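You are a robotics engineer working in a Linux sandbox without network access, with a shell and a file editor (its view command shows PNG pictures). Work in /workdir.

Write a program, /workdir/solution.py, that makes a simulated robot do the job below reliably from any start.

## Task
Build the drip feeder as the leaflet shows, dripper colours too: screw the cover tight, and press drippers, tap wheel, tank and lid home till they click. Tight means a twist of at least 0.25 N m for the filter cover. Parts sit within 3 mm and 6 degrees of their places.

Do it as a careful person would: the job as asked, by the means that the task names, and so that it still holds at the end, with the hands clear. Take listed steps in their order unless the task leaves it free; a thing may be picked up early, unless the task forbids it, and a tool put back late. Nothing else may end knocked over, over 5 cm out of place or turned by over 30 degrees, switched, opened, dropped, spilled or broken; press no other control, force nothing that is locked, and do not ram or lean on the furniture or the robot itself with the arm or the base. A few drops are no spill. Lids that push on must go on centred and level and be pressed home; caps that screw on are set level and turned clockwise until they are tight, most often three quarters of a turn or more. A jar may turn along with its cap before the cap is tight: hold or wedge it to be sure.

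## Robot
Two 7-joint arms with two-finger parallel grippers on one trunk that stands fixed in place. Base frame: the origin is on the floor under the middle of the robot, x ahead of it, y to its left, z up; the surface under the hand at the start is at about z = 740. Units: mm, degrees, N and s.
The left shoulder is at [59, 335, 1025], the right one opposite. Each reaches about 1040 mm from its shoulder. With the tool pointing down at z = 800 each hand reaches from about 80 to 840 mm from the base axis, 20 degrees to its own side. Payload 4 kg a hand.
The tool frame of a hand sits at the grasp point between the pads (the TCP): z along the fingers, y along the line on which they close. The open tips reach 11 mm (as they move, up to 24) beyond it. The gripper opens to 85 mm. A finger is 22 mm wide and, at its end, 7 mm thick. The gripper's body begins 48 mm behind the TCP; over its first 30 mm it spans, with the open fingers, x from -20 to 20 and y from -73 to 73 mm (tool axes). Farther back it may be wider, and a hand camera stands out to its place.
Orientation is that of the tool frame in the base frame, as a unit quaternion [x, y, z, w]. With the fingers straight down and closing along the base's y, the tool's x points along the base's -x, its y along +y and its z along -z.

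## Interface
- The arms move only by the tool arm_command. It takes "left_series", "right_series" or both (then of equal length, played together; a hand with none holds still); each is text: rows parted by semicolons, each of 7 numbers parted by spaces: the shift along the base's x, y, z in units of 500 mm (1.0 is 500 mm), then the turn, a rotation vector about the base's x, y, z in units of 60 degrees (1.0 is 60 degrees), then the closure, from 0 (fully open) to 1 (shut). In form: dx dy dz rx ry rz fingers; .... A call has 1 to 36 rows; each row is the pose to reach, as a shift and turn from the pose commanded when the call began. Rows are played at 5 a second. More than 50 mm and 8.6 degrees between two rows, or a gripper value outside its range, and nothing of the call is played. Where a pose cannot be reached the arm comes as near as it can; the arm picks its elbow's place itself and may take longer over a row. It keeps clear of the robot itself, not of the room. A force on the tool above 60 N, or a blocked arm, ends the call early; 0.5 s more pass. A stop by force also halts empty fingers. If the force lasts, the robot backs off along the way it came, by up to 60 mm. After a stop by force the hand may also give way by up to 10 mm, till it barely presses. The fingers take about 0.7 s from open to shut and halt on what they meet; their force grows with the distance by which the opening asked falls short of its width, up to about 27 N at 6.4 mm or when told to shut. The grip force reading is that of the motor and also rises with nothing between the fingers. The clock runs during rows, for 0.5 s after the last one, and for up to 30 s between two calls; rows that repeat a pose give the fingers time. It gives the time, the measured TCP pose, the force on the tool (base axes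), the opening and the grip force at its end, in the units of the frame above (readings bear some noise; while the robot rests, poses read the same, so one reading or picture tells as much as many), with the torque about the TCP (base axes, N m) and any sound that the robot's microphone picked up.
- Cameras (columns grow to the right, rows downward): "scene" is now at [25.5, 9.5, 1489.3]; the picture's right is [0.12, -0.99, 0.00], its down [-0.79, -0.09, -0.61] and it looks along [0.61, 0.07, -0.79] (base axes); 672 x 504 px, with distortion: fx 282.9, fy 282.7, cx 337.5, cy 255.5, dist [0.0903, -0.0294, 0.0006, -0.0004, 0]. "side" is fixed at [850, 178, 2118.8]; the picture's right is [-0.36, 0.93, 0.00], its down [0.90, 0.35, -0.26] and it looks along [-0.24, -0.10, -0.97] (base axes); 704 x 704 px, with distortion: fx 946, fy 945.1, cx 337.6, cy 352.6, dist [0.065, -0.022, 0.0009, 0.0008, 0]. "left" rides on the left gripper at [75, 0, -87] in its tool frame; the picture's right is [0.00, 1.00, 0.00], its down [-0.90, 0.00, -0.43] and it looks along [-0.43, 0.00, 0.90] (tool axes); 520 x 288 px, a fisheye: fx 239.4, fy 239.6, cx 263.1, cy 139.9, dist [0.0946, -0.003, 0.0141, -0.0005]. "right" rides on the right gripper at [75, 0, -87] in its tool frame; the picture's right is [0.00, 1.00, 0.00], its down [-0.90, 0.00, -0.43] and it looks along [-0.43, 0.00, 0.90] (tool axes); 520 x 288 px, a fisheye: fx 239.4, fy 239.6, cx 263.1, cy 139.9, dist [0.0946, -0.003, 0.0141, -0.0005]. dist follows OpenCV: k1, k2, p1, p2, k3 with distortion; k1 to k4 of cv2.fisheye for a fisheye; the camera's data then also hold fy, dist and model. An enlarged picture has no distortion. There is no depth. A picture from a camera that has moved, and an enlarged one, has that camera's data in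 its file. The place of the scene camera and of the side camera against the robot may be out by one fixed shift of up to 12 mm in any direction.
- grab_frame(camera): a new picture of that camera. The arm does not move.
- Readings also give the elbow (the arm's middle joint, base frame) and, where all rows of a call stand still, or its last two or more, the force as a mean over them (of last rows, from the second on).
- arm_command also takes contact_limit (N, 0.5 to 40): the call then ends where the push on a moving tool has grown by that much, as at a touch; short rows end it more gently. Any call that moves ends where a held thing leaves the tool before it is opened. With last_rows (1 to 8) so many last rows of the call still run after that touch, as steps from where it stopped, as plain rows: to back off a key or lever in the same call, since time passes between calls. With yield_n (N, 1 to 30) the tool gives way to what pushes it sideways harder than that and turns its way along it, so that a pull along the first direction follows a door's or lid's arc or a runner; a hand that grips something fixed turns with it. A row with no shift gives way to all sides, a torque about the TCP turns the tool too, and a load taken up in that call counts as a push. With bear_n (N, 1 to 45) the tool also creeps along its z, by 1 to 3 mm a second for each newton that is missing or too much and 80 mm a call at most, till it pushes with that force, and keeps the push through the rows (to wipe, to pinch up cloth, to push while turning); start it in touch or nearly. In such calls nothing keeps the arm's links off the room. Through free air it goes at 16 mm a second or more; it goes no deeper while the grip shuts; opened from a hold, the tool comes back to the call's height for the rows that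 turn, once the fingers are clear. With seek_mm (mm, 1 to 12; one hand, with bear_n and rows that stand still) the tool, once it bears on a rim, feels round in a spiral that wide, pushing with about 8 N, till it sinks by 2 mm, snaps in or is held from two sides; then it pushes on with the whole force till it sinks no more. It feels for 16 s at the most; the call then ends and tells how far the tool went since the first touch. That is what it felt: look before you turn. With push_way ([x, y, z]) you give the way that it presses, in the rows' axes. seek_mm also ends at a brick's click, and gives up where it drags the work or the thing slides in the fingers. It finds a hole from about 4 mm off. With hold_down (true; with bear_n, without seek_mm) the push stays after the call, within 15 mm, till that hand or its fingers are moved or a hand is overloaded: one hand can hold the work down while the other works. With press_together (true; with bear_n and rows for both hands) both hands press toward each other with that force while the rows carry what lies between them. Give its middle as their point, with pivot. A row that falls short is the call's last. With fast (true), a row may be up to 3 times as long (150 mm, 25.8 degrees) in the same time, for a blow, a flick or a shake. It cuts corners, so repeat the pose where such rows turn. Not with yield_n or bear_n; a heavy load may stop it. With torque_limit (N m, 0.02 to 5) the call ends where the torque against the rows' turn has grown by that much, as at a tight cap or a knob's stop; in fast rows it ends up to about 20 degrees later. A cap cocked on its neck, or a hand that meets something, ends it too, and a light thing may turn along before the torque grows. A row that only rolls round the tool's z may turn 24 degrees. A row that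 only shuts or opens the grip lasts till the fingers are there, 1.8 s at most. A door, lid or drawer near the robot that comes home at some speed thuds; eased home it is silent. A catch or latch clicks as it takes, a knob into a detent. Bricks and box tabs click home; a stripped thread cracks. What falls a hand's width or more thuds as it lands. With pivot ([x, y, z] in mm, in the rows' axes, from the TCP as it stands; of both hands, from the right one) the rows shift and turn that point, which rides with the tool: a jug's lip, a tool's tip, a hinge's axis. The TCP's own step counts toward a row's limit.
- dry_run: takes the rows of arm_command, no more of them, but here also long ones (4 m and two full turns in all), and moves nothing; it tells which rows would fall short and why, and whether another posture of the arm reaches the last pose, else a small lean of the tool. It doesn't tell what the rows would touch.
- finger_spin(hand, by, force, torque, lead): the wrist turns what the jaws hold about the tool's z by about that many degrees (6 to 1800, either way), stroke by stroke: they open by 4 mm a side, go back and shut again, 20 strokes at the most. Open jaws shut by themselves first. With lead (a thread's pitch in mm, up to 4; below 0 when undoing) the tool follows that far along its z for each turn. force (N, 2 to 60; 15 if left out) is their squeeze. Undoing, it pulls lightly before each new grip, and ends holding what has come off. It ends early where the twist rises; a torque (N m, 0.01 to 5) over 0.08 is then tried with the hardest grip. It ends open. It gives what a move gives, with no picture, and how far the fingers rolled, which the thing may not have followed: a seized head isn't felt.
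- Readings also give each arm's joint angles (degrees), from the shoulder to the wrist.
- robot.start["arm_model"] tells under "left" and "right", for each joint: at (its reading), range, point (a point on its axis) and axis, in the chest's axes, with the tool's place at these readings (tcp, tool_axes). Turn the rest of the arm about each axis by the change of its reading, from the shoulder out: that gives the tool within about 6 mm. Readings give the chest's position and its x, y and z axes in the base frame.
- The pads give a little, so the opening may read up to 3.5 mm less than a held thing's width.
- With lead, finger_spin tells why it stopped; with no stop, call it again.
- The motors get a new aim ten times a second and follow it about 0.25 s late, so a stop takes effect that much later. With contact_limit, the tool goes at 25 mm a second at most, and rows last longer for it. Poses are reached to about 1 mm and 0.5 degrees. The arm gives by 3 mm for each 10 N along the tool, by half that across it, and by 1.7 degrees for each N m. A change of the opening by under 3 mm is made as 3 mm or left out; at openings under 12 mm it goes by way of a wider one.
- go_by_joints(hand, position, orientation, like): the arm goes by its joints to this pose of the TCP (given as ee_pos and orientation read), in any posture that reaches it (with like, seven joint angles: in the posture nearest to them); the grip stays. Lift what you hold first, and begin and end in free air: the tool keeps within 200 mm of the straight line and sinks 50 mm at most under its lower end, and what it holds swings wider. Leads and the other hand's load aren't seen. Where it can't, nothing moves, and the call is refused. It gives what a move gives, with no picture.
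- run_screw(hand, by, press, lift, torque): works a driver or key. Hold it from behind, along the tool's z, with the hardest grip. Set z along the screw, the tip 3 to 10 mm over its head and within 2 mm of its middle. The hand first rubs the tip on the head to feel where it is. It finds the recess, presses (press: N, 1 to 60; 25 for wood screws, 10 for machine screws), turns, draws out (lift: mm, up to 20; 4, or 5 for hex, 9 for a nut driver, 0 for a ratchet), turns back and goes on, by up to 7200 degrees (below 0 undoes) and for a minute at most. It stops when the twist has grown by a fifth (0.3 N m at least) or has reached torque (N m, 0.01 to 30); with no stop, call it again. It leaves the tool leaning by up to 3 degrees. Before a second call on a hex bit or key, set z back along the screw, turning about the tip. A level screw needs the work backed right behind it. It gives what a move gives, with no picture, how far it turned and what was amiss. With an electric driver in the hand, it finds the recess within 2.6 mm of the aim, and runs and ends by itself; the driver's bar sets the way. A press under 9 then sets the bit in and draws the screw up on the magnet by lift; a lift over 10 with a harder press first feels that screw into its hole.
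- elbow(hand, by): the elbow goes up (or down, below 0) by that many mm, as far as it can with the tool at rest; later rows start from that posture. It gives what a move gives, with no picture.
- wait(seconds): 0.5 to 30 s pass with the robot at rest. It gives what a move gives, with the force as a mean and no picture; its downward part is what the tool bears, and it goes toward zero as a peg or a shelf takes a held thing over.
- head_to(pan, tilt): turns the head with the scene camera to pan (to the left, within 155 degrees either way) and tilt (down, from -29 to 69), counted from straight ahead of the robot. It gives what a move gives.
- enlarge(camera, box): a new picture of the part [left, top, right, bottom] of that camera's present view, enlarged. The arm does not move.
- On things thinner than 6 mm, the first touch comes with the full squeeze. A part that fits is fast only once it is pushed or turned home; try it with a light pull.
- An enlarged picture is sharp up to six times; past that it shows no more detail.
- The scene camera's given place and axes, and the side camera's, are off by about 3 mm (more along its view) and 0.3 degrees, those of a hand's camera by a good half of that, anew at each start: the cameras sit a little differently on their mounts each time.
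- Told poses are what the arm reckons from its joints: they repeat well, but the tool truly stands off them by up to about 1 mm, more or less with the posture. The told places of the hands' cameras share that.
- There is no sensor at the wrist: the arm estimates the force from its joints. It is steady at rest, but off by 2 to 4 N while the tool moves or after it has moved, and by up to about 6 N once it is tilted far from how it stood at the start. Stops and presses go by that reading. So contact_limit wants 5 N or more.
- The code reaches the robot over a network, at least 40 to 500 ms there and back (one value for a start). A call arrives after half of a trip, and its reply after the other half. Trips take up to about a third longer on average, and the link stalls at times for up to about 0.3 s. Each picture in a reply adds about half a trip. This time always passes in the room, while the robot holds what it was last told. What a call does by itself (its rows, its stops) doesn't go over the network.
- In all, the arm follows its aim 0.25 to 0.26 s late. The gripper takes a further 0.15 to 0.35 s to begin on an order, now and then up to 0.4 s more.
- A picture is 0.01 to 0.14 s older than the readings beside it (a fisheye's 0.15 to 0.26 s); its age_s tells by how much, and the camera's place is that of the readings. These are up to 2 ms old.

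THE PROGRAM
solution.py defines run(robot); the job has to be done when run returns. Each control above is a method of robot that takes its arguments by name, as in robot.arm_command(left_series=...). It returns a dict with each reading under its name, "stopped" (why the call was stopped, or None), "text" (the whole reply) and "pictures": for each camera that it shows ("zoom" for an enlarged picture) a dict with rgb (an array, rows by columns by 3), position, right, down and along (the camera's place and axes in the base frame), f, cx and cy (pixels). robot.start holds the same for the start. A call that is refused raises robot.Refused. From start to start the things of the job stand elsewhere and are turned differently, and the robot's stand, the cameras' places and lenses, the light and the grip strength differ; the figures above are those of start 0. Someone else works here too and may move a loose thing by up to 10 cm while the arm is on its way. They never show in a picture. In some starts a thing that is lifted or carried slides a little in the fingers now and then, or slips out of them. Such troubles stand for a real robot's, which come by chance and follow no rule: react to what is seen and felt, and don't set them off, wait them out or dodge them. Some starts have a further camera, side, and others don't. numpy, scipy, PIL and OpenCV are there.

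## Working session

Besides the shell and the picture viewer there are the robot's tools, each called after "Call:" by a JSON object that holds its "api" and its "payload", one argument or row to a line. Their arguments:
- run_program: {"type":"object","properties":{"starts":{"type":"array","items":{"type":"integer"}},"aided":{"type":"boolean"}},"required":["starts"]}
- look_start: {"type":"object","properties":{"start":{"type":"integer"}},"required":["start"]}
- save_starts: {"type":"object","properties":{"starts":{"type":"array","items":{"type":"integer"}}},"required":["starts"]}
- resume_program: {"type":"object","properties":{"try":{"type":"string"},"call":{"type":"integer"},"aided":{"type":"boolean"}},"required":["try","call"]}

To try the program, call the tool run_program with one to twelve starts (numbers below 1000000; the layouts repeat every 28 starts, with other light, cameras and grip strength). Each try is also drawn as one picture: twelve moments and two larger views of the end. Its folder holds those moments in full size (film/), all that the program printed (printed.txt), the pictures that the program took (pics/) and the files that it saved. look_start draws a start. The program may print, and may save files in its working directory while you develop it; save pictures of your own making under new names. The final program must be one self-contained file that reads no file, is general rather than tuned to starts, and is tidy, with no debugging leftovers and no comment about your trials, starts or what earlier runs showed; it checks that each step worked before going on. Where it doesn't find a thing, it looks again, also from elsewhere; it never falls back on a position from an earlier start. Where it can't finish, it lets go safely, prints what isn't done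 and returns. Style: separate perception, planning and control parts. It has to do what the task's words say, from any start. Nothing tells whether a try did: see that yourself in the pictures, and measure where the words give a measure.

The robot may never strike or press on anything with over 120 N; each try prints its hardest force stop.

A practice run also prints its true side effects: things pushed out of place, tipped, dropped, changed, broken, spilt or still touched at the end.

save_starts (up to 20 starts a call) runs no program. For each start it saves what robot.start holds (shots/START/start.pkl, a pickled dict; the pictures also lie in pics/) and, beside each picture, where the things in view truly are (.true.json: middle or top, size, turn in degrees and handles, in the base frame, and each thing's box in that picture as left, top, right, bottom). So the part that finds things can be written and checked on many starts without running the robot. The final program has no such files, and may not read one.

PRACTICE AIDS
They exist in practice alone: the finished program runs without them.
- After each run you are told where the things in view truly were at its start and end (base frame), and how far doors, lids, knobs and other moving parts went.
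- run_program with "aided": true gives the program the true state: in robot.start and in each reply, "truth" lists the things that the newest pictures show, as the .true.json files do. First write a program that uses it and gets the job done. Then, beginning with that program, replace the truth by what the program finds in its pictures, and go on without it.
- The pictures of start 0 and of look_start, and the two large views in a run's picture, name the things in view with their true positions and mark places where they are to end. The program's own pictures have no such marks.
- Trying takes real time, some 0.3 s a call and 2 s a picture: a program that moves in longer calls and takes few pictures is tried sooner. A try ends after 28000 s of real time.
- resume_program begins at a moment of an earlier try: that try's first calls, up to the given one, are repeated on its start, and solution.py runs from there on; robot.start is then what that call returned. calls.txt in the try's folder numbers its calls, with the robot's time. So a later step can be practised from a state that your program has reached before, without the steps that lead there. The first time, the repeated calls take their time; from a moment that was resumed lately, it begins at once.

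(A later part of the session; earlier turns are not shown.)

```bash
cd /workdir; cat src/c_perception.py
```

```text
# ----------------------------------------------------------------------------------------
# Perception: pictures, paints and edges
# ----------------------------------------------------------------------------------------

# Middle and spread of each paint in (log red/green, log blue/green, log brightness).
PAINTS = {
    "table": ((-0.23, 0.10, 4.7), (0.06, 0.07, 0.6)),
    "wood": ((0.28, -0.55, 5.0), (0.09, 0.14, 0.6)),
    "cloth": ((0.14, -0.29, 4.8), (0.05, 0.05, 0.5)),
    "red": ((1.15, -0.2, 4.8), (0.3, 0.2, 0.6)),
    "orange": ((1.05, -0.9, 4.8), (0.22, 0.33, 0.6)),
    "green": ((-0.8, -0.75, 4.5), (0.25, 0.25, 0.6)),
    "blue": ((-0.48, 0.58, 4.7), (0.17, 0.17, 0.6)),
    "yellow": ((0.28, -1.85, 5.2), (0.13, 0.5, 0.5)),
    "white": ((0.02, -0.09, 5.15), (0.07, 0.08, 0.35)),
    "black": ((0.05, -0.05, 3.8), (0.08, 0.09, 0.35)),
}
BLENDS = {"grey": ("white", "black", "cloth"), "warm": ("red", "orange")}
KIN = {"red": "warm", "orange": "warm"}   # paints that shade into each other in a cloth's folds
FABRICS = ("cloth", "white", "wood", "orange", "red")
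CLEAR_EDGE = 0.014
LEAST_SCORE, GOOD_SCORE = 0.3, 0.6


class View:
    """A pinhole picture and the place it was taken from."""

    def __init__(self, rgb, frame, focal, middle):
        self.rgb, self.frame, self.focal, self.middle = rgb, frame, focal, middle
        self.size = vec(*rgb.shape[1::-1])

    @classmethod
    def of(cls, picture):
        axes = Rotation.from_matrix(np.array([picture[key] for key in ("right", "down", "along")]).T)
        return cls(np.asarray(picture["rgb"]), Frame(vec(*picture["position"]), axes.as_matrix()),
                   float(picture["f"]), vec(picture["cx"], picture["cy"]))

    @classmethod
    def mosaic(cls, tiles):
        """One view out of several that were taken from the same place."""
        focal = min(tile.focal for tile in tiles)
        low = np.min([-tile.middle / tile.focal for tile in tiles], 0) * focal
        high = np.max([(tile.size - tile.middle) / tile.focal for tile in tiles], 0) * focal
        rgb = np.zeros((*(high - low).astype(int)[::-1], 3), np.uint8)
        for tile in tiles:
            scale = focal / tile.focal
            mapping = np.c_[scale * np.eye(2), -low - scale * tile.middle]
            cv2.warpAffine(tile.rgb, mapping, rgb.shape[1::-1], rgb, borderMode=cv2.BORDER_TRANSPARENT)
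        return cls(rgb, tiles[0].frame, focal, -low)

    @property
    def eye(self):
        return self.frame.p

    def project(self, points):
        local = self.frame.to_local(points)
        return local[..., :2] / np.maximum(local[..., 2:], 1) * self.focal + self.middle

    def shows(self, points, margin=0.0):
        pixels = self.project(points)
        return ((pixels > margin) & (pixels < self.size - 1 - margin)).all(-1)

    def on_level(self, pixel, z):
        ray = self.frame.R @ np.r_[(pixel - self.middle) / self.focal, 1]
        return self.eye + ray * (z - self.eye[2]) / min(ray[2], -0.05)

    def scale(self, point):
        """Pixels to a millimetre at this point."""
        return self.focal / max(self.frame.to_local(point)[2], 1)

    @cached_property
    def smooth(self):
        return cv2.GaussianBlur(self.rgb.astype(np.float32), (0, 0), 0.8)

    @cached_property
    def paints(self):
        """For each paint, how likely each pixel is to show it."""
        red, green, blue = cv2.split(np.log(self.smooth + 10))
        tones = red - green, blue - green, np.maximum(np.maximum(red, green), blue)
        odds = {name: np.square(np.square(1 / (1 + sum(np.square((tone - mean) / spread) for tone, mean, spread
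                                                       in zip(tones, *paint)) / 5))) / float(np.prod(paint[1]))
                for name, paint in PAINTS.items()}
        total = sum(odds.values()) + 1e-3
        paints = {name: value / total * self.rgb.any(2) for name, value in odds.items()}
        return paints | {name: sum(paints[one] for one in blend) for name, blend in BLENDS.items()}

    def sample(self, image, pixels):
        grid = np.atleast_3d(pixels).astype(np.float32)
        return cv2.remap(image, grid[..., 0], grid[..., 1], cv2.INTER_LINEAR, borderMode=cv2.BORDER_REPLICATE)

    def cover(self, hulls, grow=0):
        """Mask of the pixels covered by these convex hulls."""
        mask = np.zeros(self.rgb.shape[:2], np.uint8)
        for hull in hulls:
            fill_hull(mask, self.project(hull), 1)
        return cv2.dilate(mask, np.ones((2 * grow + 1,) * 2, np.uint8)) > 0

    def edge_offsets(self, pixels, normals, reach, breadth):
        """How far along each normal the nearest clear edge lies, and how strong it is over `breadth` pixels."""
        steps = np.arange(-np.ceil(reach) - 1.5, np.ceil(reach) + 1.6, 0.5)
        lines = pixels[:, None] + steps[:, None] * normals[:, None]
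        sideways = np.linspace(-0.5, 0.5, int(breadth / 2) + 2)[:, None, None, None] * breadth * normals[:, None, ::-1] * vec(1, -1)
        profile = sum(self.sample(self.smooth, lines + aside) for aside in sideways) / len(sideways)
        slope = (profile[:, 4:] - profile[:, :-4]) / 2
        tone = profile.mean(1, keepdims=True)
        strength = norm(contrast(slope, tone))
        before, here, after, steps = strength[:, :-2], strength[:, 1:-1], strength[:, 2:], steps[3:-3]
        merit = np.minimum(here, 0.05 + here / 3) * np.exp(-(steps / reach) ** 2) * (here >= before) * (here > after)
        pick = np.arange(len(pixels)), merit.argmax(1)
        bend = np.minimum(before[pick] - 2 * here[pick] + after[pick], -1e-9)
        offsets = steps[pick[1]] + np.clip(0.25 * (before[pick] - after[pick]) / bend, -0.25, 0.25)
        return offsets, here[pick] * (merit[pick] > 0)


def contrast(slope, tone):
    """A colour slope against the colour around it; a change of hue counts for more than one of light."""
    shading = (slope * unit(tone)).sum(-1, keepdims=True) * unit(tone)
    return (shading + 2.5 * (slope - shading)) / (norm(tone)[..., None] + 40)


def edge_field(rgb):
    """At each pixel the edge's direction as (cos, sin) of twice its angle, times its clearness."""
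    across, down = (contrast(cv2.Sobel(rgb, -1, *order, scale=1 / 8), rgb) for order in ((1, 0), (0, 1)))
    twice = np.dstack([(across ** 2 - down ** 2).sum(-1), 2 * (across * down).sum(-1)])
    clearness = np.clip(np.sqrt(norm(twice)) / CLEAR_EDGE / 2 - 0.3, 0, 1)
    return cv2.GaussianBlur((unit(twice) * clearness[..., None]).astype(np.float32), (0, 0), 0.7)


def fill_hull(canvas, pixels, value):
    corners = cv2.convexHull(np.clip(np.round(pixels * 16), -1e6, 1e6).astype(np.int32))
    cv2.fillConvexPoly(canvas, corners, value, shift=4)


def blobs(mask, least_area):
    """Middle, lower corner and upper corner of each large enough blob, largest first."""
    _, _, stats, middles = cv2.connectedComponentsWithStats(mask.astype(np.uint8))
    order = [i for i in np.argsort(-stats[:, 4]) if i and stats[i, 4] >= least_area]
    return [(middles[i], stats[i, :2], stats[i, :2] + stats[i, 2:4]) for i in order]


# ----------------------------------------------------------------------------------------
# Perception: matching and fitting models
# ----------------------------------------------------------------------------------------

def match_things(view, things, low, high, cell, unsure=None):
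    """Slide each thing, level, to where it fits best in a box of the picture, and score it.

    The picture is shrunk by `cell`. The paint of the pixels `unsure` tells nothing.
    """
    size = np.maximum(((high - low) / cell).astype(int), 1)

    def shrunk(image):
        crop = cv2.warpAffine(image, np.c_[np.eye(2), -low], (size * cell).astype(int), borderMode=cv2.BORDER_REPLICATE)
        return cv2.resize(crop, size, interpolation=cv2.INTER_AREA)

    def overlap(image, template):
        return cv2.matchTemplate(image, template.astype(np.float32), cv2.TM_CCORR)

    doubt = 0 if unsure is None else shrunk(unsure.astype(np.float32))
    paints = {paint: shrunk(view.paints[paint]) * (1 - doubt) for _, paint in things[0].patches(view.eye)
              if paint != "hollow"}
    edges, matched = edge_field(shrunk(view.smooth)), []
    for thing in things:
        patches = [(view.project(hull) / cell, paint) for hull, paint in thing.patches(view.eye)]
        spread = np.vstack([pixels for pixels, _ in patches])
        origin = spread.min(0) - 3
        canvas = np.zeros(np.minimum(spread.max(0) + 4 - origin, size).astype(int)[::-1], np.uint8)
        labels = {paint: i + 1 for i, (_, paint) in enumerate(patches)}
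        for pixels, paint in patches:
            fill_hull(canvas, pixels - origin, labels[paint])
        masks = {paint: canvas == labels[paint] for paint in paints}
        band = (cv2.dilate(canvas, np.ones((5, 5), np.uint8)) > 0) & (canvas == 0)
        painted = sum(overlap(paints[paint] + 0.2 * doubt, mask) for paint, mask in masks.items())
        painted /= sum(mask.sum() for mask in masks.values()) + 2 * overlap(paints[thing.colour], band) + 1

        pixels, normals, lengths = draw_outline(view, *thing.outline(view.eye))
        spots = np.clip(np.round(pixels / cell - origin).astype(int), 0, np.array(canvas.shape[::-1]) - 1)
        lines = np.zeros((*canvas.shape, 2))
        np.add.at(lines, tuple(spots.T[::-1]), doubled(normals) * lengths[:, None] / lengths.sum())

        _, score, _, at = cv2.minMaxLoc((painted + 0.15) * (overlap(edges, lines) + 0.15))
        pixel = view.project(thing.centre) + low + (np.array(at) + 0.5 - origin) * cell - 0.5
        shift = view.on_level(pixel, thing.centre[2]) - thing.centre
        matched.append(replace(thing.moved(Frame(shift, np.eye(3))), score=score))
    return sorted(matched, key=lambda thing: -thing.score)


def draw_outline(view, points, stretches):
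    """Pixels, normals and lengths in the picture of an outline's samples."""
    pixels = view.project(points)
    along = 100 * (view.project(points + stretches / 100) - pixels)
    return pixels, unit(along)[:, ::-1] * vec(1, -1), norm(along)


def doubled(normals):
    """Directions as (cos, sin) of twice their angle, so that opposite ones are alike."""
    return np.c_[normals ** 2 @ (1, -1), 2 * normals.prod(1)]


def slide_outline(view, thing, blockers, shifts, spins):
    """Move a thing by the one of the shifts and the one of the spins that put its outline most on edges."""
    points, stretches = unhidden(*thing.outline(view.eye), view.eye, blockers)
    points, stretches = points[view.shows(points)], stretches[view.shows(points)]
    if not len(points):
        return thing
    lines = doubled(draw_outline(view, points, stretches)[1])
    edges = cv2.GaussianBlur(edge_field(view.smooth), (0, 0), 0.5 * view.scale(thing.centre))
    motions = [Frame(thing.centre - spin @ thing.centre, spin) for spin in spins]
    merits = np.array([(view.sample(edges, view.project(motion.to_world(points) + shifts[:, None])) * lines).sum((1, 2))
                       for motion in motions])
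    spin, shift = np.unravel_index(merits.argmax(), merits.shape)
    return thing.moved(motions[spin].shifted(shifts[shift]))


@dataclass
class Fit:
    """A fitted thing with the lengths (mm) of its visible outline that do and do not lie on edges."""
    thing: object
    hit: float
    missed: float

    @property
    def support(self):
        return self.hit / (self.hit + self.missed + 1e-9)


def fit_edges(view, thing, spreads, reach, blockers=(), axes=np.eye(3)):
    """Move a thing till its outline lies on the picture's edges.

    `spreads` tell how far it is expected to shift (mm) along and turn (degrees) about the axes,
    `reach` how far from the outline (pixels) edges are sought at first.
    """
    stiffness = 1 / np.square(np.r_[spreads[:3], np.radians(spreads[3:])] + 1e-5)
    total, scale = np.zeros(6), view.scale(thing.centre)
    for turn_number, span in enumerate(np.r_[reach, np.geomspace(reach, max(2, 0.5 * scale), 5)]):
        if turn_number % 4 == 0:
            points, stretches = unhidden(*thing.outline(view.eye), view.eye, blockers)
            points, stretches = points[view.shows(points, 3)], stretches[view.shows(points, 3)]
            if len(points) < 12:
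                return Fit(thing, 0.0, 1.0)
        pixels, normals, lengths = draw_outline(view, points, stretches)
        offsets, strength = view.edge_offsets(pixels, normals, span, np.clip(1.8 * scale, 2.6, 11))
        local = view.frame.to_local(points)
        gain = np.c_[normals, -(normals * local[:, :2]).sum(1) / local[:, 2]] * view.focal / local[:, 2:]
        gain = gain @ view.frame.R.T
        rows = np.c_[gain @ axes, cross(points - thing.centre, gain) @ axes]
        clear = np.clip(strength / CLEAR_EDGE - 0.4, 0, 1)
        trust, step = clear * np.minimum(lengths / lengths.mean(), 1), np.zeros(6)
        for tolerance in (span, span / 2, span / 3):
            weights = trust / (1 + ((offsets - rows @ step) / tolerance) ** 2) ** 2 / span
            step = np.linalg.solve((rows.T * weights) @ rows + np.diag(stiffness),
                                   rows.T @ (weights * offsets) - stiffness * total)
        total += step
        spin = Rotation.from_rotvec(axes @ step[3:]).as_matrix()
        motion = Frame(thing.centre + axes @ step[:3] - spin @ thing.centre, spin)
        thing, points, stretches = thing.moved(motion), motion.to_world(points), stretches @ spin.T
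    hits = clear * np.exp(-((offsets - rows @ step) / (0.6 * span)) ** 4)
    return Fit(thing, hits @ lengths / scale, (1 - hits) @ lengths / scale)


def find_camera_error(view, gripper):
    """How far (tool axes) a hand's camera truly sits from its told place, by where it sees the pads."""
    fit = fit_edges(view, gripper, (5, 5, 5, 0, 0, 0), 5 * view.scale(gripper.centre))
    return -gripper.tool.to_local(fit.thing.centre) if fit.support > 0.5 else None


def paint_share(view, part, unsure):
    """How much of a part's picture has the paint that it should have; unsure pixels count little."""
    patches = [(view.project(hull), paint) for hull, paint in part.patches(view.eye)]
    spread = np.vstack([pixels for pixels, _ in patches])
    low, high = np.clip([spread.min(0), spread.max(0) + 2], 0, view.size).astype(int)
    canvas, window = np.zeros((high - low)[::-1] + 1, np.uint8), np.s_[low[1]:high[1], low[0]:high[0]]
    for label, (pixels, _) in enumerate(patches):
        fill_hull(canvas, pixels - low, label + 1)
    shares = [np.where(unsure[window], 0.2, view.paints[paint][window])[canvas[:-1, :-1] == label + 1]
              for label, (_, paint) in enumerate(patches) if paint != "hollow"]
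    return float(np.concatenate(shares + [[0]]).mean())


# ----------------------------------------------------------------------------------------
# Perception: finding the fixtures, the leaflet's colours and the parts
# ----------------------------------------------------------------------------------------

GRID_LOW, GRID_HIGH, GRID_CELL = vec(120, -960), vec(1200, 960), 4.0
< truncated lines 287-318 >
...ch_fixture(view, kind(Frame(place, np.eye(3)))) for place in places), key=lambda one: one.score)
    fits = [fit_edges(view, replace(found, frame=found.frame.shifted(shift)), (20, 20, height_spread, 0, 0, 5),
                      8 * view.scale(found.centre)) for shift in (0 * X, 6 * X, -6 * X, 10 * X, -10 * X)]
    best = max(fits, key=lambda fit: fit.support)
    return replace(best.thing, score=best.support)


def find_fixtures(view):
    """The world of the table, the board, the feeder and the leaflet, from a view of the whole table."""
    def all_over(z):
        return [vec(*table.mean(0) + (x, y), z) for x in (0, 200, -200) for y in (0, -300, 300)]

    table = find_table(view)
    board = find_fixture(view, Board, all_over(BOARD_Z), 15)
    leaflet = find_fixture(view, Leaflet, all_over(board.centre[2] + TABLE_Z - BOARD_Z), 2)
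    return World(table, board, find_fixture(view, Feeder, [board.centre], 2), leaflet)


def read_colour_order(view, leaflet):
    """The dripper colours of the leaflet's view from above, left to right, or None."""
    across, up = np.meshgrid(np.arange(0, -leaflet.WIDTH / 2, -0.5), np.arange(0, leaflet.LENGTH / 3, 0.5))
    pixels = view.project(leaflet.sheet.to_world(np.stack([0 * up, across, up], -1)))
    dots = []
    for colour in DRIPPER_COLOURS:
        inked = (view.sample(view.paints[colour], pixels) > 0.4).astype(np.uint8)
        dots += [(*middle, colour) for middle, _, _ in blobs(cv2.dilate(inked, np.ones((5, 5), np.uint8)), 120)]
    for first in dots:
        row = sorted(dot for dot in dots if abs(dot[1] - first[1]) < 12)
        gaps = np.diff([dot[0] for dot in row])
        if len(row) == len(Feeder.HOLES) and gaps.max() < 1.3 * gaps.min():
            return [dot[2] for dot in row]
    return None


def attitudes(shape):
    """Axes along which a loose part may point."""
    tilts = (0, 18, 60, 76, 90, 104, 120, 180) if shape.long else (0, 15, 30, 45, 60, 90, 130, 150, 180)
    counts = [1 if tilt % 180 == 0 else 30 if shape.long and tilt == 90 else 16 if 40 < tilt < 160 else 8
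              for tilt in tilts]
    return [turn(UP, 360 * i / count) @ turn(Y, tilt) @ UP for tilt, count in zip(tilts, counts) for i in range(count)]


def is_stable(part):
    """Whether the part stands or lies as it would on level ground."""
    return part.axis[2] > 0.99 or (abs(part.axis[2]) < 0.07 if part.shape.long else part.axis[2] < -0.99)


def settled(view, world, part, window):
    """The part slid along its line of sight, by `window` at most, to each place where it rests; the nearest first."""
    ray = (view.eye - part.centre) / (view.eye - part.centre)[2]
    rises = np.linspace(-window, window, 21)
    gaps = world.drop_heights(part, part.centre + rises[:, None] * ray, 3.5 + 1 / view.scale(part.centre))
    rises = sorted((rises - gaps)[np.abs(gaps) <= window / 10], key=abs)
    return [replace(part, centre=part.centre + ray * rise) for i, rise in enumerate(rises)
            if all(abs(rise - nearer) > 4 for nearer in rises[:i])]


def refine_loose(view, world, part, unsure, blockers, reach):
    """Fit a part that rests somewhere; gives the evidence for it, and the part scored by edges and paints."""
    tilt = 2.5 if is_stable(part) else 10
    part = max((fit_edges(view, spun, (12, 12, 5, tilt, tilt, 15), reach, blockers) for spun in part.spins()),
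               key=lambda fit: fit.hit).thing
    if is_stable(part):
        part, tilt = replace(part, axis=unit(part.axis * (UP if abs(part.axis[2]) > 0.5 else 1 - UP))), 0.2
    rests = settled(view, world, part, 10)
    fit = fit_edges(view, (rests + [part])[0], (8, 8, 0.5 if rests else 4, tilt, tilt, 10), reach / 2 + 1, blockers)
    paint = paint_share(view, fit.thing, unsure)
    usual = 0.85 ** sum((not rests, not is_stable(fit.thing), fit.thing.axis[2] < -0.5))
    return fit.hit * fit.support * (0.5 + paint) * usual, replace(fit.thing, score=fit.support * np.sqrt(paint))


def grounds_behind(view, world, pixel, lift):
    """The heights of the floors, far apart, over which a point `lift` high would show at this pixel."""
    levels = np.arange(TABLE_Z, TABLE_Z + 100, 2.0)
    floors = world.floor_under(np.array([view.on_level(pixel, level + lift) for level in levels]), 3)
    highest = floors[np.abs(floors - levels) <= 1].max(initial=TABLE_Z)
    usual = floors[levels == BOARD_Z][0]
    return [usual, highest] if highest > usual + 15 else [usual]


def distinct(matches):
    """The best few matches that differ in attitude."""
    matches, picks = sorted(matches, key=lambda part: -part.score * (1 if is_stable(part) else 0.85)), []
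    for part in matches:
        spacing = 13 if len(picks) < 4 else 40
        if len(picks) < 7 and part.score > max(0.13, 0.55 * matches[0].score) \
                and all(angle_between(part.axis, pick.axis) > spacing for pick in picks):
            picks.append(part)
    return picks


def fit_in_box(view, world, shape, colour, low, high, unsure, blockers, expected=None):
    """The best fit of a shape whose middle shows in or near a box of the picture.

    With `expected`, the part as it was last seen, a poor fit is tried anew from attitudes close to it.
    """
    def resting(axis, ground):
        lift = -Part(shape, colour, np.zeros(3), axis).footing()[:, 2].min()
        return Part(shape, colour, view.on_level(middle, ground + lift), axis)

    def matched(parts):
        return match_things(view, parts, low - margin, high + margin, cell, unsure)

    def refined(parts):
        rests = [one for part in parts for one in settled(view, world, part, 22)[:2] or [part]]
        return [refine_loose(view, world, part, unsure, blockers, 2 + 1.5 * cell) for part in rests]

    middle = (low + high) / 2
    grounds = grounds_behind(view, world, middle, shape.radius)
    scale = view.scale(resting(UP, grounds[0]).centre)
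    margin, cell = 1.5 * shape.size * scale, max(np.sqrt(shape.radius) * scale / 3.2, 1)
    fits = refined(matched([expected])) if expected else []
    for ground in grounds:
        fits += refined(distinct(matched([resting(axis, ground) for axis in attitudes(shape)])))
    for _ in range(2 if expected else 0):
        best = best_of(fits)
        if best.score < GOOD_SCORE:
            level, steep = basis(best.axis)
            fits += refined(matched([replace(best, axis=turns(a * level + b * steep) @ best.axis)
                                     for a in (-7, 0, 7) for b in (-7, 0, 7)]))
            shifts = lattice(0.4 * shape.half * best.axis, 5 * level, 1)
            slid = slide_outline(view, best, blockers, shifts, turn(level, np.arange(-4.0, 4.1)))
            fits.append(refine_loose(view, world, slid, unsure, blockers, scale))
    return best_of(fits)


def best_of(fits):
    """Of pairs of evidence and part, the part with the most; None if there are none."""
    return max(fits, key=lambda fit: fit[0], default=(0, None))[1]


def isolation(view, part, unsure):
    """How much of a band around a part's picture is not of its own paint."""
    inner, outer = (view.cover(part.hulls(), grow) for grow in (2, 2 + int(5 * view.scale(part.centre))))
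    alike = (view.paints[KIN.get(part.colour, part.colour)] * ~unsure)[outer & ~inner]
    return 1 - alike.sum() / max(len(alike), 1)


def dyed_cloth(view, colour, scale):
    """Mask of the stretches of a part's paint that are far too large to be a part."""
    if colour not in KIN:
        return np.zeros(view.rgb.shape[:2], bool)
    mask = (view.paints[KIN[colour]] > 0.5).astype(np.uint8)
    labels, _ = ndimage.label(cv2.morphologyEx(mask, cv2.MORPH_CLOSE, np.ones((int(6 * scale) + 1,) * 2, np.uint8)))
    return (np.bincount(labels.ravel()) > (65 * scale) ** 2)[labels] & (labels > 0)


def find_parts(view, world, shape, colour, count, taken, blockers):
    """Up to `count` loose parts of one kind outside the pixels `taken`, best first."""
    found, tried, taken = [], [], taken.copy()
    scale = view.scale(view.on_level(view.size / 2, BOARD_Z))
    grain = np.ones((int(0.38 * min(shape.radius, shape.half) * scale) + 1,) * 2, np.uint8)
    cloth = dyed_cloth(view, colour, scale)
    while len(tried) < count + 6:
        mask = cv2.morphologyEx(((view.paints[colour] > 0.5) & ~taken).astype(np.uint8), cv2.MORPH_OPEN, grain) > 0
        spots = [(trust, *spot) for trust, region in ((1, ~cloth), (0.6, cloth))
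                 for spot in blobs(mask & region, 0.35 * (shape.radius * scale) ** 2)
                 if all(norm(spot[0] - old) > 2 for old in tried) and norm(spot[2] - spot[1]) < 220 * scale
                 and inset(world.table, view.on_level(spot[0], BOARD_Z)) > -15]
        if not spots:
            break
        trust, middle, low, high = spots[0]
        tried.append(middle)
        part = fit_in_box(view, world, shape, colour, low, high, taken, blockers)
        if part is None:
            continue
        part.score *= trust * isolation(view, part, taken)
        if part.score > LEAST_SCORE:
            found.append(part)
            taken |= view.cover(part.hulls(), 2)
    return sorted(found, key=lambda part: -part.score)[:count]


def find_heaps(view, world):
    """The cloths: whatever large thing lies on the table and is not of the kit."""
    pixels, shown = level_grid(view)
    top = view.cover([np.c_[world.table, np.full(4, TABLE_Z)]]) & ~hidden_by(view, world.solids()[1:])
    fabric = (view.sample(sum(view.paints[paint] for paint in FABRICS) * top, pixels) > 0.5) & shown
    labels, count = ndimage.label(ndimage.binary_opening(ndimage.binary_closing(fabric, iterations=2), iterations=3))
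    heaps = [ndimage.binary_fill_holes(labels == i + 1) for i in range(count)]
    depth = ndimage.distance_transform_edt
    return [Heap(GRID_LOW, GRID_CELL, GRID_CELL * (depth(~heap) - depth(heap)))
            for heap in heaps if heap.sum() * GRID_CELL ** 2 > 80 ** 2]


def hidden_by(view, solids, grow=0):
    """Mask of the pixels behind those of the solids that lie before the camera."""
    corners = [solid.corners() for solid in solids]
    return view.cover([points for points in corners if view.frame.to_local(points)[:, 2].min() > 5], grow)


def find_again(view, world, part, gripper):
    """A loose part, which the world does not list, as it lies now near where it was; or None."""
    unsure = hidden_by(view, gripper.solids() + solids_of(world.loose + world.built))
    pixel, slack = view.project(part.centre), 8 * view.scale(part.centre)
    found = fit_in_box(view, world, part.shape, part.colour, pixel - slack, pixel + slack, unsure,
                       world.floors() + gripper.solids(), part)
    found.score *= isolation(view, found, unsure) if part.colour in KIN else 1
    return found if found.score > LEAST_SCORE + 0.05 else None


def fit_held(view, gripper, part):
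    """A part between the pads, where it was or where it has slid to; None if it does not show there."""
    sight, across = unit(part.centre - view.eye), gripper.tool.R[:, 1]
    axes = np.array([cross(across, sight), across, sight]).T
    blockers, scale = gripper.solids(), view.scale(part.centre)
    unsure = hidden_by(view, blockers)
    soft = FITTINGS[part.shape].soft   # then its size in the picture does not tell how far away it is
    part = replace(part, squash=soft * across * 0.8 * max(1 - gripper.opening / 2 / part.shape.radius, 0))

    def tried(start, reach=2.5):
        wobble = 6 if part.shape.lobes else 1
        spreads = 2, 0.6, 0.02 if soft else 3, wobble, 3, wobble
        fit = max((fit_edges(view, spun, spreads, reach * scale, blockers, axes) for spun in start.spins()),
                  key=lambda fit: fit.hit)
        fit = fit_edges(view, fit.thing, spreads, scale, blockers, axes)
        paint = paint_share(view, fit.thing, unsure)
        slide = (norm(fit.thing.centre - part.centre) / 15) ** 2 + (angle_between(fit.thing.axis, part.axis) / 40) ** 2
        evidence = fit.hit * fit.support * (0.5 + paint) / np.sqrt(1 + 2 * slide)
        return evidence, replace(fit.thing, score=fit.support * np.sqrt(paint))

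    evidence, found = tried(part)
    fits = [(1.1 * evidence, found)]
    if found.score < GOOD_SCORE or norm(found.centre - part.centre) > 2.5:
        swung = [replace(part, axis=turn(across, swing) @ part.axis) for swing in (0.0, 15.0, -15.0, 32.0, -32.0)]
        fits += [tried(replace(start, centre=part.centre + shift * axes[:, 0])) for shift in (0, 4, -4, 8, -8) for start in swung]
        if part.shape.long:
            shifts = lattice(0.4 * part.shape.half * part.axis, 8 * cross(across, part.axis), 1)
            fits += [tried(slide_outline(view, start, blockers, shifts, turn(across, np.arange(-7.0, 7.1))), 1.2) for start in swung[:3]]
    found = best_of(fits)
    return replace(found, squash=np.zeros(3)) if found.score > LEAST_SCORE else None


def fit_feeder(view, world, point, blockers, slack):
    """The feeder as it stands now, at most about `slack` from where it was; None if it is plainly not there.

    The fit is truest around `point`. With too little of it in sight, it is taken to stand as before.
    """
    assembly = slide_outline(view, Assembly(world.feeder, world.built, point), blockers,
                             lattice(slack * X, slack * Y, 1), turn(UP, np.linspace(-0.15, 0.15, 5) * slack))
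    fit = fit_edges(view, assembly, (3, 3, 1, 0, 0, 1), 1.8 * view.scale(point), blockers)
    if fit.hit + fit.missed < 240:
        return world.feeder
    return fit.thing.feeder if fit.support > 0.45 else None


def fit_upright(view, part, blockers):
    """A part that stands at its height but has some play, as it stands now; None if too little of it shows."""
    fit = fit_edges(view, part, (1.5, 1.5, 0.3, 0, 0, 0), 2 * view.scale(part.centre), blockers)
    return fit.thing if fit.hit > 50 and fit.support > 0.5 else None


def fit_seated(view, part, blockers):
    """A part as it sits at or near its place, or None if it does not show there."""
    scale = view.scale(part.centre)
    fits = [fit_edges(view, replace(part, centre=part.centre + rise * UP), (1, 1, 3, 3, 3, 0), 2 * scale, blockers)
            for rise in (0, 3, 6, 10)]
    best = max(fits, key=lambda fit: fit.hit * fit.support)
    return best.thing if best.support > 0.45 else None


def find_loose(view, world, wanted, hidden):
    """The wanted kinds of parts that lie loose in a view of the table, outside the pixels `hidden`."""
    taken = hidden | hidden_by(view, solids_of(world.built) + world.leaflet.solids()[:1], 3)
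    found = []
    for shape, colour in sorted(set(wanted), key=lambda kind: (SEARCH_ORDER.index(kind[0]), kind[1])):
        alike = colour in ("black", "grey") and hidden_by(view, world.feeder.solids(), 3)
        for part in find_parts(view, world, shape, colour, wanted.count((shape, colour)), taken | alike, world.floors()[1:]):
            taken |= view.cover(part.hulls(), 2)
            found.append(part)
    return found
```

```bash
cd /workdir; cat src/d_kinematics.py src/e1_paths.py
```

```text
# ----------------------------------------------------------------------------------------
# Planning: arm kinematics
# ----------------------------------------------------------------------------------------

class ArmModel:
    """Forward and inverse kinematics of one 7-joint arm (roll and pitch joints by turns)."""

    SWIVELS = np.arange(-10.0, 81.0, 15.0)   # elbow, outward from straight up
    BEST_SWIVEL = 30.0

    def __init__(self, model, chest):
        self.at = np.array(model["at"], float)
        self.limits = np.array(model["range"], float)
        self.points = chest.to_world(model["point"])
        self.axes = unit(np.array(model["axis"], float) @ chest.R.T)
        tool = Rotation.from_matrix(chest.R @ np.array(model["tool_axes"]).T).as_matrix()
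        self.tool = Frame(chest.to_world(model["tcp"]), tool)
        tcp, axes, points, directions = (a[0] for a in self.forward(np.zeros((1, 7))))
        self.signs = np.sign(directions[:, 1] + directions[:, 2])
        self.zero_axes = axes
        self.shoulder = vec(*points[0, :2], points[1, 2])
        self.upper, self.fore = points[3, 2] - points[1, 2], points[5, 2] - points[3, 2]
        self.hand = tcp[2] - points[5, 2]
        self.side = np.sign(self.shoulder[1])

    def forward(self, joints):
        """TCP, tool axes, joint points and joint axes for a stack of postures."""
        R = np.tile(np.eye(3), (len(joints), 1, 1))
        shift = np.zeros((len(joints), 3))
        points, directions = [], []
        for i in range(7):
            points.append(R @ self.points[i] + shift)
            directions.append(R @ self.axes[i])
            R = R @ turn(self.axes[i], joints[:, i] - self.at[i])
            shift = points[-1] - R @ self.points[i]
        return R @ self.tool.p + shift, R @ self.tool.R, np.stack(points, 1), np.stack(directions, 1)

    def pose(self, joints):
        p, R, _, _ = self.forward(joints[None])
        return Frame(p[0], R[0])

    def postures(self, p, R):
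        """Closed-form postures [pose, choice, joint] and their costs (infinite if out of range)."""
        span = (p - self.hand * R[:, :, 2] - self.shoulder)[:, None]
        length = norm(span)[..., None]
        along = span / length
        outward = self.side * unit(cross(UP, along))
        upward = self.side * cross(along, outward)
        reach = (self.upper ** 2 - self.fore ** 2 + length ** 2) / (2 * length)
        radius = np.sqrt(np.maximum(self.upper ** 2 - reach ** 2, 1e-6))
        swivel = np.radians(self.SWIVELS)[None, :, None]
        elbow = reach * along + radius * (np.cos(swivel) * upward + np.sin(swivel) * outward)

        def roll_pitch(direction):
            roll = np.degrees(np.arctan2(direction[..., 1], direction[..., 0])).ravel()
            pitch = angle_between(direction, UP).ravel()
            return roll, pitch, turn(UP, roll) @ turn(Y, pitch)

        q1, q2, shoulder = roll_pitch(elbow)
        q3, q4, bend = roll_pitch(np.einsum("nji,nj->ni", shoulder, (span - elbow).reshape(-1, 3)))
        wanted = np.repeat(R @ self.zero_axes.T, len(self.SWIVELS), 0)
        rest = (shoulder @ bend).transpose(0, 2, 1) @ wanted
        q5, q6, wrist = roll_pitch(rest[:, :, 2])
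        last = wrist.transpose(0, 2, 1) @ rest
        q7 = np.degrees(np.arctan2(last[:, 1, 0], last[:, 0, 0]))
        plain = np.stack([q1, q2, q3, q4, q5, q6, q7], -1).reshape(len(p), -1, 7)
        flipped = plain * vec(1, 1, 1, 1, 1, -1, 1) + vec(0, 0, 0, 0, 180, 0, 180)
        joints = (np.concatenate([plain, flipped], 1) * self.signs + 180) % 360 - 180
        room = norm(span + vec(0, 2 * self.shoulder[1], 0))   # from the wrist to the other arm's shoulder
        costs = self.cost(joints, np.tile(self.SWIVELS, 2)) + np.clip(270 - room, 0, None) / 25
        return joints, np.where((length[..., 0] < self.upper + self.fore - 6) & (room > 190), costs, np.inf)

    def swivel(self, joints):
        _, _, _, elbow, _, wrist, _ = self.forward(joints[None])[2][0] - self.shoulder
        outward = self.side * unit(cross(UP, wrist))
        return np.degrees(np.arctan2(elbow @ outward, self.side * elbow @ cross(unit(wrist), outward)))

    def cost(self, joints, swivel):
        """Grows near joint limits, an upright upper arm, a straight wrist and an odd elbow."""
        margin = np.minimum(joints - self.limits[:, 0], self.limits[:, 1] - joints)
        cost = 2 * (np.clip(1 - margin / 30, 0, 1) ** 2).sum(-1)
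        cost += 2 * np.clip(1 - np.abs(joints[..., [1, 5]]) / 30, 0, 1).sum(-1)
        cost += ((swivel - self.BEST_SWIVEL) / 45) ** 2 + 0.7 * (joints[..., 5] < 0)
        return np.where(margin.min(-1) > 7, cost, np.inf)

    def best_posture(self, frame, near):
        """The best posture for a pose, seen from the posture `near`, and its cost."""
        joints, costs = (a[0] for a in self.postures(frame.p[None], frame.R[None]))
        best = (costs + np.abs(joints - near).max(1) / 150).argmin()
        return joints[best], costs[best]

    def follow(self, joints, frame):
        """The posture next to `joints` that puts the tool at the frame, or None."""
        joints = joints.copy()
        for _ in range(25):
            p, R, points, directions = (a[0] for a in self.forward(joints[None]))
            error = np.r_[frame.p - p, 300 * np.radians(rotvec(frame.R @ R.T))]
            if norm(error) < 0.3:
                inside = (joints > self.limits[:, 0] + 2) & (joints < self.limits[:, 1] - 2)
                return joints if inside.all() else None
            jacobian = np.hstack([cross(directions, p - points), 300 * directions]).T
            step = jacobian.T @ np.linalg.solve(jacobian @ jacobian.T + 30 * np.eye(6), error)
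            joints += np.degrees(step) * min(1, 0.25 / max(np.abs(step).max(), 1e-9))
        return None


# ----------------------------------------------------------------------------------------
# Planning: free space and paths
# ----------------------------------------------------------------------------------------

ARCHES = np.array([(0, 0, 0), (0, 0, 30), (0, 0, 70), (-40, 0, 120), (-100, 0, 60), (-120, 0, 180)], float)
PATH_ROOM = 22.0   # the gap that a travelling hand keeps
BRISK, GENTLE = (46.0, 8.2), (18.0, 6.0)   # shift and turn from row to row, of an empty and of a loaded hand


def parking_place(side):
    return vec(380, 560 * side, 1000)


def obstacles(world, model, without=None):
    """The solids that this arm must keep off, the other, parked hand among them."""
    parked = Cylinder(parking_place(-model.side) + 200 * UP, UP, 220, 100)
    return world.solids(without) + [parked]


def clearance(solids, p, R, spheres, cap=30.0):
    """Least gap (up to `cap`) between the solids and spheres carried by each of the tool poses."""
    points = (spheres[:, :3] @ R.transpose(0, 2, 1) + p[:, None]).reshape(-1, 3)
    radii = np.tile(spheres[:, 3], len(p))
    gaps = np.full(len(points), cap)
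    low, high = (points - radii[:, None]).min(0) - cap, (points + radii[:, None]).max(0) + cap
    for solid in solids:
        if (solid.centre + solid.extent > low).all() and (solid.centre - solid.extent < high).all():
            near = np.flatnonzero(points[:, 2] - radii - cap < solid.centre[2] + solid.extent[2])
            gaps[near] = np.minimum(gaps[near], solid.distance(points[near]) - radii[near])
    return gaps.reshape(len(p), -1).min(1)


def shortfall(value, wanted):
    """0 when a clearance is as wanted, 1 when there is none."""
    return np.clip(1 - value / wanted, 0, None)


def part_spheres(part):
    """Spheres that enclose a part."""
    shape = part.shape
    heights = np.linspace(-1, 1, 5) * max(shape.half - shape.radius / 2, 0)
    return np.array([(*part.at(h), 1.15 * shape.radius) for h in heights])


def path_shares():
    """Along a fine path: how much of the way is done, and how much of the arch is risen."""
    share = np.linspace(0, 1, 121)
    return share * share * (3 - 2 * share), np.sin(np.pi / 2 * np.clip(np.minimum(share, 1 - share) / 0.3, 0, 1))


def straight_path(start, goal, long_way):
    """Tool poses of a straight travel that rolls the short or the long way round."""
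    swing = align(start.R[:, 2], goal.R[:, 2])
    twist = rotvec(start.R.T @ swing.T @ goal.R)[2]
    twist -= 360 * np.sign(twist) * long_way
    travel, _ = path_shares()
    return start.p + np.outer(travel, goal.p - start.p), turns(np.outer(travel, rotvec(swing))) @ start.R @ turn(UP, travel * twist)


def joint_path(model, joints, end, start, goal):
    """Tool poses of a travel on which all joints move evenly."""
    travel, _ = path_shares()
    p, R, _, _ = model.forward(joints + np.outer(travel, end - joints))
    p += np.outer(1 - travel, start.p - p[0]) + np.outer(travel, goal.p - p[-1])
    return p, turns(np.outer(1 - travel, rotvec(start.R @ R[0].T)) + np.outer(travel, rotvec(goal.R @ R[-1].T))) @ R


def space_rows(p, R, step, turn_step):
    """Pick from a fine path the poses that make rows of even length, gentler at both ends."""
    length = np.r_[0, np.cumsum(np.maximum(norm(np.diff(p, axis=0)) / step, turn_between(R[1:], R[:-1]) / turn_step))]
    ease = min(0.4, length[-1] / 3)
    marks = np.r_[np.linspace(ease, length[-1] - ease, int(np.ceil(length[-1] - 2 * ease)) + 1), length[-1]]
    at = np.interp(marks, length, np.arange(len(p)))
    before = np.minimum(at.astype(int), len(p) - 2)
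    return [Frame(p[i] + s * (p[i + 1] - p[i]), turns(s * rotvec(R[i + 1] @ R[i].T)) @ R[i])
            for i, s in zip(before, at - before)]


class PathPlanner:
    """Finds clear ways that an arm can follow; `spheres` stand for its hand and what that holds."""

    def __init__(self, model, solids, spheres, pace):
        self.model, self.solids, self.spheres, self.pace = model, solids, spheres, pace

    def gaps(self, p, R):
        return clearance(self.solids, p, R, self.spheres)

    def follow(self, joints, rows):
        """The posture in which the rows leave the arm, or None if it cannot follow them."""
        for row in rows:
            joints = self.model.follow(joints, row)
            if joints is None:
                break
        return joints

    def arched(self, joints, p, R):
        """The rows of the lowest arch of a path that is clear and can be followed, and the posture at its end."""
        ends, tries = self.gaps(p[[0, -1]], R[[0, -1]]), 0
        for lift in ARCHES:
            raised = p + np.outer(path_shares()[1], lift)
            needed = np.minimum(ends[0] + norm(raised - p[0]) / 8, ends[1] + norm(raised - p[-1]) / 8) - 1
            if tries < 3 and (self.gaps(raised[::2], R[::2]) >= np.minimum(needed[::2], PATH_ROOM)).all():
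                rows, tries = space_rows(raised, R, *self.pace), tries + 1
                posture = self.follow(joints, rows)
                if posture is not None:
                    return rows, posture
        return None, None

    def legs(self, joints, start, goal):
        """Direct ways into a fair posture as (rows, posture at the end), best first."""
        model, found = self.model, []
        end, fair = model.best_posture(goal, joints)
        for path in (straight_path(start, goal, False), straight_path(start, goal, True),
                     joint_path(model, joints, end, start, goal)):
            rows, posture = self.arched(joints, *path)
            excess = model.cost(posture, model.swivel(posture)) - min(fair, 6) if rows else np.inf
            if excess < 3.5:
                found.append((excess + len(rows) * self.pace[1] / 120, rows, posture))
                if found[-1][0] < 2.2:
                    break
        return [leg[1:] for leg in sorted(found, key=lambda leg: leg[0])]

    def waypoints(self, start, goal):
        """Free poses to go by when there is no direct way: backed off from either end, then out in the open."""
        poses = [end.shifted(rise * UP - back * end.R[:, 2]) for back, rise in ((70, 30), (20, 110)) for end in (start, goal)]
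        places = vec(500, 200 * self.model.side, 1020), vec(620, 380 * self.model.side, 1020)
        poses += [Frame(place, R) for place in places for R in (goal.R, start.R)]
        poses += [Frame(place, tool_axes(yaw, lean)) for lean in (0.0, 45.0, -45.0) for place in places
                  for yaw in (0.0, 90.0, 270.0, 180.0)]
        return [pose for pose in poses if self.gaps(pose.p[None], pose.R[None])[0] > 10]

    def routes(self, joints, start, goal):
        """The rows of ways to the goal, the direct ones first."""
        for rows, _ in self.legs(joints, start, goal):
            yield rows
        for waypoint in self.waypoints(start, goal):
            for first, posture in self.legs(joints, start, waypoint):
                for second, _ in self.legs(posture, waypoint, goal):
                    yield first + second

    def way_out(self, joints, start):
        """The straight shift that best takes the hand clear of what it has let go."""
        shares, back = np.linspace(0.15, 1, 7), -start.R[:, 2]

        def merit(shift):
            gaps = self.gaps(start.p + np.outer(shares, shift), np.tile(start.R, (len(shares), 1, 1)))
            reachable = self.follow(joints, [start.shifted(shift * share) for share in shares[::3]]) is not None
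            return 5 * min(gaps.min(), 3) + gaps[-1] + 30 * reachable

        inward = unit(self.model.shoulder - start.p)
        return max((60 * unit(way) for way in (back, back + UP, UP, UP + back + inward / 2, back + inward / 2)), key=merit)
```

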